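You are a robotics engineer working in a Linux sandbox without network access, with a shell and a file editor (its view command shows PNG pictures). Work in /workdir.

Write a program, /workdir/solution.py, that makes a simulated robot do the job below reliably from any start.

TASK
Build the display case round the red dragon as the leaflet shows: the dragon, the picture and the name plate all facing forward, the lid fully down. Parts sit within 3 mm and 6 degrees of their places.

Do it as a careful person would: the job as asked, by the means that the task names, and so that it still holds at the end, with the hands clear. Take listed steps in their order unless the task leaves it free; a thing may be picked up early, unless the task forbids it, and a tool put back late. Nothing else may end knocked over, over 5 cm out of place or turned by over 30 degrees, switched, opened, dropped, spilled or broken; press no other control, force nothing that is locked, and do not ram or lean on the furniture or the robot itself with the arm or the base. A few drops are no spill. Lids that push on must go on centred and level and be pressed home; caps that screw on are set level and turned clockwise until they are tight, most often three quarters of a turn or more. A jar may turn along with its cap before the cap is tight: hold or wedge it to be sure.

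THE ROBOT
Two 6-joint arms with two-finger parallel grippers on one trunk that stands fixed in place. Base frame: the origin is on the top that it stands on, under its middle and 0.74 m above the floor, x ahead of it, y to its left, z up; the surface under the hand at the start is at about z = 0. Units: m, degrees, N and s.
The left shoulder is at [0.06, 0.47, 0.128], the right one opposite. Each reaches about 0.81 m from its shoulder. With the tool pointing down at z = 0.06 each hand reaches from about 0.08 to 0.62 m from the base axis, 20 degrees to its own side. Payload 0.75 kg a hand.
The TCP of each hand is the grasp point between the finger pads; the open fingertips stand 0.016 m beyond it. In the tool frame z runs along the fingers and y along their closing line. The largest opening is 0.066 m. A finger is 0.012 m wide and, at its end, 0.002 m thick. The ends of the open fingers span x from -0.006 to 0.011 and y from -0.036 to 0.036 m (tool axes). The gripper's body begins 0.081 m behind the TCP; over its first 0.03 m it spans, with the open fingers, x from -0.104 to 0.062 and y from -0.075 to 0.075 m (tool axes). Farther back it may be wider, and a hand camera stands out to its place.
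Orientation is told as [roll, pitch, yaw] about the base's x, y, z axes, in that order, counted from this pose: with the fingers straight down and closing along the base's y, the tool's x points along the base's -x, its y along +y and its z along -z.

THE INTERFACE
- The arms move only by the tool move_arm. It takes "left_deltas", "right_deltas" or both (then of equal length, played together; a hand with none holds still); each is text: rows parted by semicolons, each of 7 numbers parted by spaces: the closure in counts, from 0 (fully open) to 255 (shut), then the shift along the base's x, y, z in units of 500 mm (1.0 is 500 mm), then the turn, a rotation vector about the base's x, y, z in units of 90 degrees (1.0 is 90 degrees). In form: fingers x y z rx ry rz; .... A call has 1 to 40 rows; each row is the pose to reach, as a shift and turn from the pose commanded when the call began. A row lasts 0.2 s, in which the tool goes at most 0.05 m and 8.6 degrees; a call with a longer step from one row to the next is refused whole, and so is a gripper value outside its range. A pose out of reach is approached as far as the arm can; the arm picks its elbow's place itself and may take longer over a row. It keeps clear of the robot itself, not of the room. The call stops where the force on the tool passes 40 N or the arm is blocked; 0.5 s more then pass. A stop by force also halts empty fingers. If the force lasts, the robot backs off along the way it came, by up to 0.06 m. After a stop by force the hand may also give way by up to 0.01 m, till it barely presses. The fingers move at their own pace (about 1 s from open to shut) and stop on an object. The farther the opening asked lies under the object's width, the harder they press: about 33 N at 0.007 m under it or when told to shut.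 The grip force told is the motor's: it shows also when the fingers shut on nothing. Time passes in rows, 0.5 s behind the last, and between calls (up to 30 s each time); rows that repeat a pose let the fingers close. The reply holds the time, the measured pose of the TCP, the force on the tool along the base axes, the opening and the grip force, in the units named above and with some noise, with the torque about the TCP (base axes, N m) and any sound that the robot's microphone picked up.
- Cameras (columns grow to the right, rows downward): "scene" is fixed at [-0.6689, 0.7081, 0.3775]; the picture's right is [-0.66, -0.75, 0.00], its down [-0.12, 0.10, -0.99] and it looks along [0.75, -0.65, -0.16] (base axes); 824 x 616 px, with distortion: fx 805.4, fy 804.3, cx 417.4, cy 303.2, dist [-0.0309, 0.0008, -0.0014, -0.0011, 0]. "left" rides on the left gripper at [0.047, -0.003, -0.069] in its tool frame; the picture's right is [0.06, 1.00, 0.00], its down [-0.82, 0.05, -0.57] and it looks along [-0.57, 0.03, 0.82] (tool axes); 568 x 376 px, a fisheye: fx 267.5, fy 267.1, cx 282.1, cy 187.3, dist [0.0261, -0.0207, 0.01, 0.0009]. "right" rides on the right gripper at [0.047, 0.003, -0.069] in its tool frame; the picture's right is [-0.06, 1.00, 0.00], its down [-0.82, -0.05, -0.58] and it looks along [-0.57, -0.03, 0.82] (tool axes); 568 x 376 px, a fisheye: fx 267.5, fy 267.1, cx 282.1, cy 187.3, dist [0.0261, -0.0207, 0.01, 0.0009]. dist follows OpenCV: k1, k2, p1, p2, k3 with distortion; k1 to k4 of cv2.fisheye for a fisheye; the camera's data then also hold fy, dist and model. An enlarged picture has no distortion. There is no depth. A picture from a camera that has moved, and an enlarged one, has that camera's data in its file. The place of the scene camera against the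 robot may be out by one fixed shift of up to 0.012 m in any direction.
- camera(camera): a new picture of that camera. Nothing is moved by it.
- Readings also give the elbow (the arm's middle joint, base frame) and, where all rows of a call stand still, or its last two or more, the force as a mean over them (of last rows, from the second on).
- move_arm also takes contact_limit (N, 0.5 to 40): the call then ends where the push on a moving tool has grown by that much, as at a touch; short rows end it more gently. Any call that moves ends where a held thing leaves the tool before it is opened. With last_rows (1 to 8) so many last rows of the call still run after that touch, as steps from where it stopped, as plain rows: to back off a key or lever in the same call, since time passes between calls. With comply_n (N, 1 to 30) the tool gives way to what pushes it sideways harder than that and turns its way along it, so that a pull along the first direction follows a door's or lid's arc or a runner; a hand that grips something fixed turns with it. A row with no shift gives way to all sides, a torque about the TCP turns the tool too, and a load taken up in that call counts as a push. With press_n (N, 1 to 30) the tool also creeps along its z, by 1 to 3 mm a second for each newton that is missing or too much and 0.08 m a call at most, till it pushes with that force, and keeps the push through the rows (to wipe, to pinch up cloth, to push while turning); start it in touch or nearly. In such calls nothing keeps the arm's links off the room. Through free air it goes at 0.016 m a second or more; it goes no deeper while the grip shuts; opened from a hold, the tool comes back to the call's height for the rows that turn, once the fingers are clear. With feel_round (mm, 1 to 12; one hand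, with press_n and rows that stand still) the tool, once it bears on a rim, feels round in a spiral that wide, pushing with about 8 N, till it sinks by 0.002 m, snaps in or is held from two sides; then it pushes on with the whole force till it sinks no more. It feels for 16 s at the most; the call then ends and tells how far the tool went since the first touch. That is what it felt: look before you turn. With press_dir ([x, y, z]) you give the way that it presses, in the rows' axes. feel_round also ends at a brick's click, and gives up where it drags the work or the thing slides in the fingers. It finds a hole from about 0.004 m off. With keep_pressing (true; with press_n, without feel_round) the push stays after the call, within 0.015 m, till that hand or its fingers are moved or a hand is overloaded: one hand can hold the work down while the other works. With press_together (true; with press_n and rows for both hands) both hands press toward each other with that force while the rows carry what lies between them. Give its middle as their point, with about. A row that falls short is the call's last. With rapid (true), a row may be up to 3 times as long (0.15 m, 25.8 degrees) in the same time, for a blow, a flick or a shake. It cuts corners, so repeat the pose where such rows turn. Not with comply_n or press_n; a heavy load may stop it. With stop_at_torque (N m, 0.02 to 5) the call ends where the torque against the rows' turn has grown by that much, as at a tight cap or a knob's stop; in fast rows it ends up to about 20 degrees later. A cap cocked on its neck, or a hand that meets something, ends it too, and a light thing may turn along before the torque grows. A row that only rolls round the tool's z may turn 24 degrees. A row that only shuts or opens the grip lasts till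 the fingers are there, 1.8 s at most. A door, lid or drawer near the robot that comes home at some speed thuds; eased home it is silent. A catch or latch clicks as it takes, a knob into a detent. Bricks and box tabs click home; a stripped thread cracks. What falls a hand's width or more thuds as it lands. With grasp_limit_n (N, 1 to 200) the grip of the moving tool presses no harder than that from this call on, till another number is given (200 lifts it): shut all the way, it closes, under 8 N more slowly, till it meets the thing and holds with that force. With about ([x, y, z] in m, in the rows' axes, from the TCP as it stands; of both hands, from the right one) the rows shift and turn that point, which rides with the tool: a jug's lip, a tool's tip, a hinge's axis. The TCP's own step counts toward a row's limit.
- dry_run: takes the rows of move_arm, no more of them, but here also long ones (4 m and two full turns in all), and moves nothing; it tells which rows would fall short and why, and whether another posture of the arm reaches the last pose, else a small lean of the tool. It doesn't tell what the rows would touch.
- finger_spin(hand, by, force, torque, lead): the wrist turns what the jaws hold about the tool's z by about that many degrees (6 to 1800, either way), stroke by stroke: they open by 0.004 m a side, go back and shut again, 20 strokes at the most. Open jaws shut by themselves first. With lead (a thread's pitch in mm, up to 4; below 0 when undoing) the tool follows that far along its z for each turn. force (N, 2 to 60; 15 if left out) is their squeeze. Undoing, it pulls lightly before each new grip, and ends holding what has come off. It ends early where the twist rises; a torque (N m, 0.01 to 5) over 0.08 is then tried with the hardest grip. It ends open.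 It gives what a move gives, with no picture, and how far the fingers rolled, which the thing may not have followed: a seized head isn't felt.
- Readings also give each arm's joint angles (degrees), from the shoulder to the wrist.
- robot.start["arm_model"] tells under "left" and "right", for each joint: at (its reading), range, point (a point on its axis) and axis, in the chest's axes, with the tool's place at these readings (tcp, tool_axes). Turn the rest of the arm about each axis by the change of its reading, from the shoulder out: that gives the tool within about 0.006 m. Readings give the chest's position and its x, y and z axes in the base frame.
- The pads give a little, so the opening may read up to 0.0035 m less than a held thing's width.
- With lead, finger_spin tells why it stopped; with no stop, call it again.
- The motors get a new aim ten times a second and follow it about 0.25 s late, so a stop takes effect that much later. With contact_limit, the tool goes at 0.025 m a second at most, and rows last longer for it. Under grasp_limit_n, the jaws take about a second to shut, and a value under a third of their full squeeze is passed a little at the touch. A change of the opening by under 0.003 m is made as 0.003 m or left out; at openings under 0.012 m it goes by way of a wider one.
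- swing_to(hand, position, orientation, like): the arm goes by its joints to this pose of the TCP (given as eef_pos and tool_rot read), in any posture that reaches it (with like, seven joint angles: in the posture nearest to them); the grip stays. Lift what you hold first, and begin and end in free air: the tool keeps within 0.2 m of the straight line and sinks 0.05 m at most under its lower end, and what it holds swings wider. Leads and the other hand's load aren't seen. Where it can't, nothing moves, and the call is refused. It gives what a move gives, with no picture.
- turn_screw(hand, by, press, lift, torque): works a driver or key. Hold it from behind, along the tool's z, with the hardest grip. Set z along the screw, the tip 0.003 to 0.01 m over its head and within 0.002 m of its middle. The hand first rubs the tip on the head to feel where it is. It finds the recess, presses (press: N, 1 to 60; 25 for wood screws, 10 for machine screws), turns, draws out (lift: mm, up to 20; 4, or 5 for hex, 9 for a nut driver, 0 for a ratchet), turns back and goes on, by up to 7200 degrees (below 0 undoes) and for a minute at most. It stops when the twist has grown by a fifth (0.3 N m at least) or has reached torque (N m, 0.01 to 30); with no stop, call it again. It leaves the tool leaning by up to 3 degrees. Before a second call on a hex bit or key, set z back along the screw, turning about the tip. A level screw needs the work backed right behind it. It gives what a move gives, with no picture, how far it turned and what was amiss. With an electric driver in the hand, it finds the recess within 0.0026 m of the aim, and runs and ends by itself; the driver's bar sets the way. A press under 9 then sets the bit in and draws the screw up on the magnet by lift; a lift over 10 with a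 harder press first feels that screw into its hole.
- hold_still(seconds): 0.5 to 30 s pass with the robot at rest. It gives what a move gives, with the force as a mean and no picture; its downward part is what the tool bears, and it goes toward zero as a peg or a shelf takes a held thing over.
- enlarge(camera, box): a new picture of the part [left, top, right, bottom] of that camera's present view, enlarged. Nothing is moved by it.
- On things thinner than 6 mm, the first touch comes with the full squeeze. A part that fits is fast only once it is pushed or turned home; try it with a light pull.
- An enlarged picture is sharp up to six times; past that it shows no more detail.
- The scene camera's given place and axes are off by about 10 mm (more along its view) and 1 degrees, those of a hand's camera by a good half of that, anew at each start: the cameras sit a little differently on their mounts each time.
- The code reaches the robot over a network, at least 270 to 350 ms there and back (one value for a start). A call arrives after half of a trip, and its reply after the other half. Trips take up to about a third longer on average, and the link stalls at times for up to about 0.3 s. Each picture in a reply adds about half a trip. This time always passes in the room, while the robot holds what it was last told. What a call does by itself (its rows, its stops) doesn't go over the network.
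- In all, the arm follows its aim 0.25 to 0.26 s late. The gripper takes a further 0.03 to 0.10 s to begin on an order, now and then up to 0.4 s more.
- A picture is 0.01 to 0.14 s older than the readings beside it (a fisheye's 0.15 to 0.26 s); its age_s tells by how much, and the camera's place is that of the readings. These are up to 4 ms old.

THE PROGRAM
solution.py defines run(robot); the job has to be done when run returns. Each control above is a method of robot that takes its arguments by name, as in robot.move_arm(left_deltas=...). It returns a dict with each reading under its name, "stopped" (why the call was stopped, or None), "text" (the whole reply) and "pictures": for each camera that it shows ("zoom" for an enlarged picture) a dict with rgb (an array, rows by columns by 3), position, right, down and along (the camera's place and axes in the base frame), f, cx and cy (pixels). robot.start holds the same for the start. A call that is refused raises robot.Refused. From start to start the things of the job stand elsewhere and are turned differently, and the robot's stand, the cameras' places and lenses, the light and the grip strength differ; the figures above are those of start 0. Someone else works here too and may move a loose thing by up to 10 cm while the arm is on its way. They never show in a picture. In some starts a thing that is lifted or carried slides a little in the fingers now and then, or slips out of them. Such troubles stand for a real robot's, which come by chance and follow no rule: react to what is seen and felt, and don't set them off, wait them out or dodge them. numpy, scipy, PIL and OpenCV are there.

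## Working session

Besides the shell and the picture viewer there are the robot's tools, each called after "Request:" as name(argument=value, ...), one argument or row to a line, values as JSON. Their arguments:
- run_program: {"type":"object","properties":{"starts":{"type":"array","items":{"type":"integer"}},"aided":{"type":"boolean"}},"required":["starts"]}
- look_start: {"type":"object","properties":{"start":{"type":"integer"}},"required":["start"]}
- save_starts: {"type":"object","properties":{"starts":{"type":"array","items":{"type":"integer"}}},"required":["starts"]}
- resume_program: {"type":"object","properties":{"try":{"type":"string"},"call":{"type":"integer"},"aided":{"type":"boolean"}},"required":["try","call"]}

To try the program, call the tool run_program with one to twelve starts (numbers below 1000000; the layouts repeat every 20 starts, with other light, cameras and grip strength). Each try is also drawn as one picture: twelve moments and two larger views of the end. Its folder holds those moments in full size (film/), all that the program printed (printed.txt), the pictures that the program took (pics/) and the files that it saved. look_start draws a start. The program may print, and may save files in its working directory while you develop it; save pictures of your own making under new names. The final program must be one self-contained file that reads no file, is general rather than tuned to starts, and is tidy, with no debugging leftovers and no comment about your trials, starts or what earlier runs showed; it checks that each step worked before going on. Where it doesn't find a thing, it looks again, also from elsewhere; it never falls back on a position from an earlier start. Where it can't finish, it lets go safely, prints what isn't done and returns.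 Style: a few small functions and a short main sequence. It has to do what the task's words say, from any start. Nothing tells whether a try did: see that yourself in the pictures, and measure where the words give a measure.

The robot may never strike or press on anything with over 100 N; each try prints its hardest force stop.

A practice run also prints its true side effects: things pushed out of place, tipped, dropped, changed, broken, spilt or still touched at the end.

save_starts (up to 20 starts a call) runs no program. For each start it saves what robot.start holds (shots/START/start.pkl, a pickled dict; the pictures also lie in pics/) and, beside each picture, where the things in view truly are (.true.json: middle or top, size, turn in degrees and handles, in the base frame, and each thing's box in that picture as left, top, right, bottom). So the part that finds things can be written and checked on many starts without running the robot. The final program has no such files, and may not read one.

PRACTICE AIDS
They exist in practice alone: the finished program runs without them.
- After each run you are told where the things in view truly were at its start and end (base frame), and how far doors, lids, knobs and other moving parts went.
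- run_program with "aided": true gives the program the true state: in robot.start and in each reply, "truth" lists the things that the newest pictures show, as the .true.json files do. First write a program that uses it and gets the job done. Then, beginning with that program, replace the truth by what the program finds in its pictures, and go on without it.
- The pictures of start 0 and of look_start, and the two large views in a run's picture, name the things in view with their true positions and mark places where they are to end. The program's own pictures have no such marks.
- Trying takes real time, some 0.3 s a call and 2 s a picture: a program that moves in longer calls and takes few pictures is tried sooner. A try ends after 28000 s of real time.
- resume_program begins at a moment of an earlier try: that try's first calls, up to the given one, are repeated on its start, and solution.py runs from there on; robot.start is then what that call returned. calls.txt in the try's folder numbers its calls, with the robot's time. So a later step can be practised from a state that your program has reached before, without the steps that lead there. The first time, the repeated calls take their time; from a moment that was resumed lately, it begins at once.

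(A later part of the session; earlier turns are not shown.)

Request:
run_program(
  starts=[203,204,205,206,208,209,210,211,213,214,217,218],
)

```text
start 203: the program ran to its end; ended at 1064 s after 628 calls; force stops 0; side effects: none; picture: runs/044_start203/film.png
truly, at the start (base frame, m): dragon figurine middle [0.203, -0.027, 0.049], turned 2.0 degrees; name plate middle [0.254, -0.161, 0.02], turned -117.0 degrees; backdrop panel middle [0.429, 0.18, 0.058], turned -90.0 degrees; acrylic pane middle [0.369, 0.18, 0.058], turned -90.0 degrees; acrylic pane middle [0.309, 0.18, 0.058], turned -90.0 degrees; acrylic pane middle [0.249, 0.18, 0.058], turned -90.0 degrees; case lid middle [0.395, -0.19, 0.025], turned -90.0 degrees; case plinth middle [0.336, -0.005, 0.073], turned -90.0 degrees; work board middle [0.34, -0.005, 0.016], turned -90.0 degrees; display case leaflet middle [0.6, -0.005, 0.133], turned -90.0 degrees
truly, at the end (base frame, m): dragon figurine middle [0.362, -0.036, 0.075], turned -110.0 degrees; name plate middle [0.289, -0.01, 0.043], turned -109.0 degrees; backdrop panel middle [0.409, -0.051, 0.088], turned -109.0 degrees; acrylic pane middle [0.378, 0.012, 0.088], turned -19.0 degrees; acrylic pane middle [0.314, -0.018, 0.088], turned 71.0 degrees; acrylic pane middle [0.345, -0.081, 0.088], turned 161.0 degrees; case lid middle [0.395, -0.19, 0.025], turned -90.0 degrees
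Trying again: the right arm was stopped: stopped in row 5 (right hand): the held thing left the tool; the commanded pose is now the measured one.
Trying again: the right pane is not in its rack.
Trying again: the right pane is not in its rack.
Trying again: the right pane is not in its rack.
Trying again: the right pane is not in its rack.
Stopped: the right pane would not go into its place. Not in place: right pane, lid.

start 204: the program ran to its end; ended at 797 s after 447 calls; force stops 0; side effects: none; picture: runs/044_start204/film.png
truly, at the start (base frame, m): dragon figurine middle [0.208, -0.172, 0.049], turned 117.0 degrees; name plate middle [0.258, -0.205, 0.02], turned -81.0 degrees; backdrop panel middle [0.429, 0.13, 0.058], turned -90.0 degrees; acrylic pane middle [0.369, 0.13, 0.058], turned -90.0 degrees; acrylic pane middle [0.309, 0.13, 0.058], turned -90.0 degrees; acrylic pane middle [0.249, 0.13, 0.058], turned -90.0 degrees; case lid middle [0.381, -0.267, 0.025], turned -171.0 degrees; case plinth middle [0.336, -0.055, 0.073], turned -90.0 degrees; work board middle [0.34, -0.055, 0.016], turned -90.0 degrees; display case leaflet middle [0.6, -0.058, 0.133], turned -90.0 degrees
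truly, at the end (base frame, m): dragon figurine middle [0.35, -0.056, 0.075], turned -90.0 degrees; name plate middle [0.274, -0.055, 0.043], turned -90.0 degrees; backdrop panel middle [0.428, 0.125, 0.058], turned -90.0 degrees; acrylic pane middle [0.369, 0.13, 0.058], turned -90.0 degrees; acrylic pane middle [0.309, 0.13, 0.058], turned -90.0 degrees; acrylic pane middle [0.249, 0.13, 0.058], turned -90.0 degrees; case lid middle [0.381, -0.267, 0.025], turned -172.0 degrees
Trying again: the backdrop has swung too far in the fingers.
Trying again: the backdrop has swung too far in the fingers.
Trying again: the backdrop has swung too far in the fingers.
Trying again: the backdrop has swung too far in the fingers.
Trying again: the backdrop has swung too far in the fingers.
Stopped: the backdrop would not go into its place. Not in place: backdrop, left pane, front pane, right pane, lid.

start 205: the program ran to its end; ended at 792 s after 478 calls; force stops 0; side effects: none; picture: runs/044_start205/film.png
truly, at the start (base frame, m): dragon figurine middle [0.29, -0.32, 0.014], turned 174.0 degrees; name plate middle [0.206, -0.162, 0.02], turned -90.0 degrees; backdrop panel middle [0.379, 0.23, 0.058], turned -90.0 degrees; acrylic pane middle [0.319, 0.23, 0.058], turned -90.0 degrees; acrylic pane middle [0.259, 0.23, 0.058], turned -90.0 degrees; acrylic pane middle [0.199, 0.23, 0.058], turned -90.0 degrees; case lid middle [0.345, -0.14, 0.025], turned -90.0 degrees; case plinth middle [0.286, 0.045, 0.073], turned -90.0 degrees; work board middle [0.29, 0.045, 0.016], turned -90.0 degrees; display case leaflet middle [0.55, 0.045, 0.133], turned -90.0 degrees
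truly, at the end (base frame, m): dragon figurine middle [0.301, 0.045, 0.075], turned -90.0 degrees; name plate middle [0.224, 0.045, 0.043], turned -90.0 degrees; backdrop panel middle [0.35, 0.045, 0.088], turned -90.0 degrees; acrylic pane middle [0.299, 0.095, 0.088], turned 0.0 degrees; acrylic pane middle [0.25, 0.045, 0.088], turned 90.0 degrees; acrylic pane middle [0.3, -0.005, 0.088], turned 0.0 degrees; case lid middle [0.3, 0.046, 0.147], turned 180.0 degrees
The display case is built.

start 206: the program ran to its end; ended at 799 s after 516 calls; force stops 0; side effects: none; picture: runs/044_start206/film.png
truly, at the start (base frame, m): dragon figurine middle [0.077, -0.108, 0.044], turned -108.0 degrees; name plate middle [0.133, -0.176, 0.02], turned -66.0 degrees; backdrop panel middle [0.329, 0.23, 0.058], turned -90.0 degrees; acrylic pane middle [0.269, 0.23, 0.058], turned -90.0 degrees; acrylic pane middle [0.209, 0.23, 0.058], turned -90.0 degrees; acrylic pane middle [0.149, 0.23, 0.058], turned -90.0 degrees; case lid middle [0.259, -0.153, 0.025], turned -99.0 degrees; display case leaflet middle [0.505, 0.026, 0.133], turned -90.0 degrees; case plinth middle [0.236, 0.045, 0.073], turned -90.0 degrees; work board middle [0.24, 0.045, 0.016], turned -90.0 degrees
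truly, at the end (base frame, m): dragon figurine middle [0.251, 0.043, 0.075], turned -90.0 degrees; name plate middle [0.174, 0.045, 0.043], turned -90.0 degrees; backdrop panel middle [0.301, 0.044, 0.088], turned -90.0 degrees; acrylic pane middle [0.251, 0.094, 0.088], turned 0.0 degrees; acrylic pane middle [0.201, 0.045, 0.088], turned -90.0 degrees; acrylic pane middle [0.25, -0.006, 0.088], turned 0.0 degrees; case lid middle [0.25, 0.045, 0.147], turned 0.0 degrees
Trying again: the right arm was stopped: stopped in row 1 (right hand): the held thing left the tool; the commanded pose is now the measured one.
The display case is built.

start 208: the program ran to its end; ended at 1234 s after 757 calls; force stops 5, the hardest at 43 N; side effects: none; picture: runs/044_start208/film.png
truly, at the start (base frame, m): dragon figurine middle [0.207, 0.026, 0.049], turned 119.0 degrees; name plate middle [0.201, -0.093, 0.02], turned 144.0 degrees; backdrop panel middle [0.429, 0.18, 0.058], turned -90.0 degrees; acrylic pane middle [0.369, 0.18, 0.058], turned -90.0 degrees; acrylic pane middle [0.309, 0.18, 0.058], turned -90.0 degrees; acrylic pane middle [0.249, 0.18, 0.058], turned -90.0 degrees; case lid middle [0.411, -0.184, 0.025], turned -77.0 degrees; case plinth middle [0.336, -0.005, 0.073], turned -90.0 degrees; work board middle [0.34, -0.005, 0.016], turned -90.0 degrees; display case leaflet middle [0.6, -0.005, 0.133], turned -90.0 degrees
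truly, at the end (base frame, m): dragon figurine middle [0.351, -0.005, 0.075], turned -90.0 degrees; name plate middle [0.274, -0.004, 0.043], turned -91.0 degrees; backdrop panel middle [0.4, -0.005, 0.088], turned -90.0 degrees; acrylic pane middle [0.35, 0.045, 0.088], turned 180.0 degrees; acrylic pane middle [0.3, -0.005, 0.088], turned -90.0 degrees; acrylic pane middle [0.35, -0.054, 0.088], turned 180.0 degrees; case lid middle [0.35, -0.005, 0.147], turned 90.0 degrees
Trying again: the name plate sits askew in the fingers.
Trying again: the right arm was stopped: stopped in row 1 (right hand): the force on the tool passed its limit at 40 N (the readings are from after the stop); the commanded pose is now the measured one.
Trying again: the right arm was stopped: stopped in row 1 (right hand): the force on the tool passed its limit at 42 N (the readings are from after the stop); the commanded pose is now the measured one.
Trying again: the right arm was stopped: stopped in row 1 (right hand): the force on the tool passed its limit at 43 N (the readings are from after the stop); the commanded pose is now the measured one.
Trying again: the right arm was stopped: stopped in row 1 (right hand): the force on the tool passed its limit at 43 N (the readings are from after the stop); the commanded pose is now the measured one.
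Trying again: the right arm was stopped: stopped in row 1 (right hand): the force on the tool passed its limit at 40 N (the readings are from after the stop); the commanded pose is now the measured one.
The display case is built.

start 209: the program ran to its end; ended at 1043 s after 652 calls; force stops 0; side effects: none; picture: runs/044_start209/film.png
truly, at the start (base frame, m): dragon figurine middle [0.12, -0.228, 0.049], turned 39.0 degrees; name plate middle [0.29, -0.315, 0.008], turned -155.0 degrees; backdrop panel middle [0.329, 0.18, 0.058], turned -90.0 degrees; acrylic pane middle [0.269, 0.18, 0.058], turned -90.0 degrees; acrylic pane middle [0.209, 0.18, 0.058], turned -90.0 degrees; acrylic pane middle [0.149, 0.18, 0.058], turned -90.0 degrees; case lid middle [0.278, -0.172, 0.025], turned 71.0 degrees; display case leaflet middle [0.496, 0.005, 0.133], turned -89.0 degrees; case plinth middle [0.236, -0.005, 0.073], turned -90.0 degrees; work board middle [0.24, -0.005, 0.016], turned -90.0 degrees
truly, at the end (base frame, m): dragon figurine middle [0.251, -0.006, 0.075], turned -90.0 degrees; name plate middle [0.174, -0.005, 0.043], turned -90.0 degrees; backdrop panel middle [0.3, -0.005, 0.088], turned -90.0 degrees; acrylic pane middle [0.251, 0.045, 0.088], turned 0.0 degrees; acrylic pane middle [0.201, -0.005, 0.088], turned -90.0 degrees; acrylic pane middle [0.25, -0.055, 0.088], turned 180.0 degrees; case lid middle [0.25, -0.005, 0.147], turned 0.0 degrees
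Trying again: the name plate is no longer where it was.
The display case is built.

start 210: the program ran to its end; ended at 851 s after 545 calls; force stops 0; side effects: none; picture: runs/044_start210/film.png
truly, at the start (base frame, m): dragon figurine middle [0.233, -0.068, 0.049], turned -117.0 degrees; name plate middle [0.423, -0.232, 0.02], turned 170.0 degrees; backdrop panel middle [0.429, 0.23, 0.058], turned -90.0 degrees; acrylic pane middle [0.369, 0.23, 0.058], turned -90.0 degrees; acrylic pane middle [0.309, 0.23, 0.058], turned -90.0 degrees; acrylic pane middle [0.249, 0.23, 0.058], turned -90.0 degrees; case lid middle [0.403, -0.123, 0.025], turned -13.0 degrees; case plinth middle [0.336, 0.045, 0.073], turned -90.0 degrees; work board middle [0.34, 0.045, 0.016], turned -90.0 degrees; display case leaflet middle [0.6, 0.045, 0.133], turned -90.0 degrees
truly, at the end (base frame, m): dragon figurine middle [0.351, 0.045, 0.075], turned -90.0 degrees; name plate middle [0.273, 0.046, 0.043], turned -90.0 degrees; backdrop panel middle [0.4, 0.045, 0.088], turned -90.0 degrees; acrylic pane middle [0.349, 0.095, 0.088], turned -180.0 degrees; acrylic pane middle [0.299, 0.046, 0.088], turned 90.0 degrees; acrylic pane middle [0.35, -0.005, 0.088], turned 0.0 degrees; case lid middle [0.349, 0.046, 0.147], turned 90.0 degrees
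The display case is built.

start 211: the program ran to its end; ended at 896 s after 551 calls; force stops 0; side effects: none; picture: runs/044_start211/film.png
truly, at the start (base frame, m): dragon figurine middle [0.116, -0.228, 0.049], turned -46.0 degrees; name plate middle [0.081, -0.013, 0.008], turned -117.0 degrees; backdrop panel middle [0.329, 0.18, 0.058], turned -90.0 degrees; acrylic pane middle [0.269, 0.18, 0.058], turned -90.0 degrees; acrylic pane middle [0.209, 0.18, 0.058], turned -90.0 degrees; acrylic pane middle [0.149, 0.18, 0.058], turned -90.0 degrees; case lid middle [0.295, -0.19, 0.025], turned -90.0 degrees; display case leaflet middle [0.503, -0.071, 0.133], turned -89.0 degrees; case plinth middle [0.236, -0.005, 0.073], turned -90.0 degrees; work board middle [0.24, -0.005, 0.016], turned -90.0 degrees
truly, at the end (base frame, m): dragon figurine middle [0.25, -0.005, 0.075], turned -90.0 degrees; name plate middle [0.174, -0.004, 0.043], turned -90.0 degrees; backdrop panel middle [0.3, -0.005, 0.088], turned -90.0 degrees; acrylic pane middle [0.25, 0.045, 0.088], turned 180.0 degrees; acrylic pane middle [0.2, -0.005, 0.088], turned -90.0 degrees; acrylic pane middle [0.25, -0.054, 0.088], turned 180.0 degrees; case lid middle [0.25, -0.004, 0.147], turned 90.0 degrees
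The display case is built.

start 213: the program ran to its end; ended at 971 s after 616 calls; force stops 0; side effects: none; picture: runs/044_start213/film.png
truly, at the start (base frame, m): dragon figurine middle [0.119, -0.12, 0.049], turned 177.0 degrees; name plate middle [0.319, -0.27, 0.02], turned -156.0 degrees; backdrop panel middle [0.329, 0.18, 0.058], turned -90.0 degrees; acrylic pane middle [0.269, 0.18, 0.058], turned -90.0 degrees; acrylic pane middle [0.209, 0.18, 0.058], turned -90.0 degrees; acrylic pane middle [0.149, 0.18, 0.058], turned -90.0 degrees; case lid middle [0.311, -0.155, 0.025], turned -179.0 degrees; case plinth middle [0.236, -0.005, 0.073], turned -90.0 degrees; display case leaflet middle [0.501, 0.037, 0.133], turned -91.0 degrees; work board middle [0.24, -0.005, 0.016], turned -90.0 degrees
truly, at the end (base frame, m): dragon figurine middle [0.252, -0.006, 0.075], turned -90.0 degrees; name plate middle [0.174, -0.005, 0.043], turned -90.0 degrees; backdrop panel middle [0.301, -0.005, 0.088], turned -90.0 degrees; acrylic pane middle [0.251, 0.045, 0.088], turned 180.0 degrees; acrylic pane middle [0.201, -0.005, 0.088], turned -90.0 degrees; acrylic pane middle [0.251, -0.055, 0.088], turned 180.0 degrees; case lid middle [0.25, -0.005, 0.147], turned 90.0 degrees
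Trying again: the dragon is no longer where it was.
Trying again: the right arm was stopped: stopped in row 4 (right hand): the held thing left the tool; the commanded pose is now the measured one.
The display case is built.

start 214: the program ran to its end; ended at 858 s after 605 calls; force stops 0; side effects: none; picture: runs/044_start214/film.png
truly, at the start (base frame, m): dragon figurine middle [0.328, -0.284, 0.049], turned -107.0 degrees; name plate middle [0.134, -0.223, 0.02], turned -150.0 degrees; backdrop panel middle [0.329, 0.18, 0.058], turned -90.0 degrees; acrylic pane middle [0.269, 0.18, 0.058], turned -90.0 degrees; acrylic pane middle [0.209, 0.18, 0.058], turned -90.0 degrees; acrylic pane middle [0.149, 0.18, 0.058], turned -90.0 degrees; case lid middle [0.271, -0.165, 0.025], turned 88.0 degrees; display case leaflet middle [0.505, 0.043, 0.133], turned -89.0 degrees; case plinth middle [0.236, -0.005, 0.073], turned -90.0 degrees; work board middle [0.24, -0.005, 0.016], turned -90.0 degrees
truly, at the end (base frame, m): dragon figurine middle [0.251, -0.006, 0.075], turned -90.0 degrees; name plate middle [0.174, -0.005, 0.043], turned -90.0 degrees; backdrop panel middle [0.301, -0.006, 0.088], turned -90.0 degrees; acrylic pane middle [0.251, 0.045, 0.088], turned 180.0 degrees; acrylic pane middle [0.201, -0.005, 0.088], turned -90.0 degrees; acrylic pane middle [0.25, -0.055, 0.088], turned 180.0 degrees; case lid middle [0.25, -0.005, 0.147], turned 0.0 degrees
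The display case is built.

start 217: the program ran to its end; ended at 852 s after 532 calls; force stops 0; side effects: none; picture: runs/044_start217/film.png
truly, at the start (base frame, m): dragon figurine middle [0.103, -0.027, 0.049], turned -83.0 degrees; name plate middle [0.114, 0.115, 0.02], turned -143.0 degrees; backdrop panel middle [0.329, 0.23, 0.058], turned -90.0 degrees; acrylic pane middle [0.269, 0.23, 0.058], turned -90.0 degrees; acrylic pane middle [0.209, 0.23, 0.058], turned -90.0 degrees; acrylic pane middle [0.149, 0.23, 0.058], turned -90.0 degrees; case lid middle [0.264, -0.099, 0.025], turned 0.0 degrees; display case leaflet middle [0.499, 0.062, 0.133], turned -88.0 degrees; case plinth middle [0.236, 0.045, 0.073], turned -90.0 degrees; work board middle [0.24, 0.045, 0.016], turned -90.0 degrees
truly, at the end (base frame, m): dragon figurine middle [0.251, 0.044, 0.075], turned -90.0 degrees; name plate middle [0.174, 0.045, 0.043], turned -91.0 degrees; backdrop panel middle [0.3, 0.045, 0.088], turned -90.0 degrees; acrylic pane middle [0.25, 0.095, 0.088], turned 0.0 degrees; acrylic pane middle [0.2, 0.045, 0.088], turned -90.0 degrees; acrylic pane middle [0.25, -0.005, 0.088], turned 0.0 degrees; case lid middle [0.25, 0.045, 0.147], turned 0.0 degrees
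The display case is built.

start 218: the program ran to its end; ended at 739 s after 330 calls; force stops 0; side effects: none; picture: runs/044_start218/film.png
truly, at the start (base frame, m): dragon figurine middle [0.145, -0.146, 0.049], turned 178.0 degrees; name plate middle [0.116, -0.076, 0.02], turned -38.0 degrees; backdrop panel middle [0.329, 0.18, 0.058], turned -90.0 degrees; acrylic pane middle [0.269, 0.18, 0.058], turned -90.0 degrees; acrylic pane middle [0.209, 0.18, 0.058], turned -90.0 degrees; acrylic pane middle [0.149, 0.18, 0.058], turned -90.0 degrees; case lid middle [0.315, -0.211, 0.025], turned 77.0 degrees; case plinth middle [0.236, -0.005, 0.073], turned -90.0 degrees; display case leaflet middle [0.5, -0.005, 0.133], turned -90.0 degrees; work board middle [0.24, -0.005, 0.016], turned -90.0 degrees
truly, at the end (base frame, m): dragon figurine middle [0.251, -0.006, 0.075], turned -90.0 degrees; name plate middle [0.176, -0.036, 0.042], turned -90.0 degrees; backdrop panel middle [0.329, 0.18, 0.058], turned -90.0 degrees; acrylic pane middle [0.269, 0.18, 0.058], turned -90.0 degrees; acrylic pane middle [0.209, 0.18, 0.058], turned -90.0 degrees; acrylic pane middle [0.149, 0.18, 0.058], turned -90.0 degrees; case lid middle [0.315, -0.211, 0.025], turned 76.0 degrees
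Trying again: the right arm was stopped: stopped in row 13 (right hand): the held thing left the tool; the commanded pose is now the measured one.
Trying again: no hand can move the name plate from where it is.
Trying again: no hand can move the name plate from where it is.
Trying again: no hand can move the name plate from where it is.
Trying again: no hand can move the name plate from where it is.
Trying again: no hand can move the name plate from where it is.
Trying again: no hand can move the name plate from where it is.
Trying again: no hand can move the name plate from where it is.
Trying again: no hand can move the name plate from where it is.
Trying again: no hand can move the name plate from where it is.
Trying again: no hand can move the name plate from where it is.
Trying again: no hand can move the name plate from where it is.
Trying again: no hand can move the name plate from where it is.
Trying again: no hand can move the name plate from where it is.
Trying again: no hand can move the name plate from where it is.
Trying again: no hand can move the name plate from where it is.
Trying again: no hand can move the name plate from where it is.
Trying again: no hand can move the name plate from where it is.
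Trying again: no hand can move the name plate from where it is.
Trying again: no hand can move the name plate from where it is.
Stopped: the name plate would not go into its place. Not in place: name plate, backdrop, left pane, front pane, right pane, lid.
```

```bash
cd /workdir; ls; ls runs | tail -20; wc -l src/*.py
```

```text
bak
dev
pics
runs
shots
solution.py
src
start0
042_start3
042_start4
043_start1
043_start105
043_start11
043_start17
043_start18
043_start3
044_start203
044_start204
044_start205
044_start206
044_start208
044_start209
044_start210
044_start211
044_start213
044_start214
044_start217
044_start218
Run 029: 8/8 aided (4,23,24,11,6,8,13,14). Next: tidy + unaided final
solution.py = final build A (cat src). Run 030: first unaided (100,101,102,105,107,109,112,115,116,119)
Run 030 (final A unaided): 9/10; 105 failed (plate: 3 slips, looped through stopovers until tries ran out)
Run 031: 105 aided dev build OK (not deterministic); right pane put-back + retry worked
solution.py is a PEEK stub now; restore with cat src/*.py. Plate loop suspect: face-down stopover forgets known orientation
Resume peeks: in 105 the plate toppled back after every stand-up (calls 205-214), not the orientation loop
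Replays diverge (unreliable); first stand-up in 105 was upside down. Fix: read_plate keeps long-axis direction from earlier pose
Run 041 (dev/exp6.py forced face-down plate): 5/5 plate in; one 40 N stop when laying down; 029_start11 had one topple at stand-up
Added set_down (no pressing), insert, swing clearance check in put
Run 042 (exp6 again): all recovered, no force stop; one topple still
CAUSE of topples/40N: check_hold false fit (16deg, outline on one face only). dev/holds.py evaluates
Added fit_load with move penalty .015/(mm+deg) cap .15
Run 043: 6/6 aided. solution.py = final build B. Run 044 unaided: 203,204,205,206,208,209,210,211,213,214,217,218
   79 src/a_head.py
   50 src/b_world.py
  150 src/c_view.py
  140 src/d_fit.py
  245 src/e_arm.py
  151 src/f_plan.py
  125 src/g_parts.py
  186 src/h_find.py
   71 src/i_grasp.py
  161 src/j_handle.py
   61 src/k_main.py
 1419 total
```

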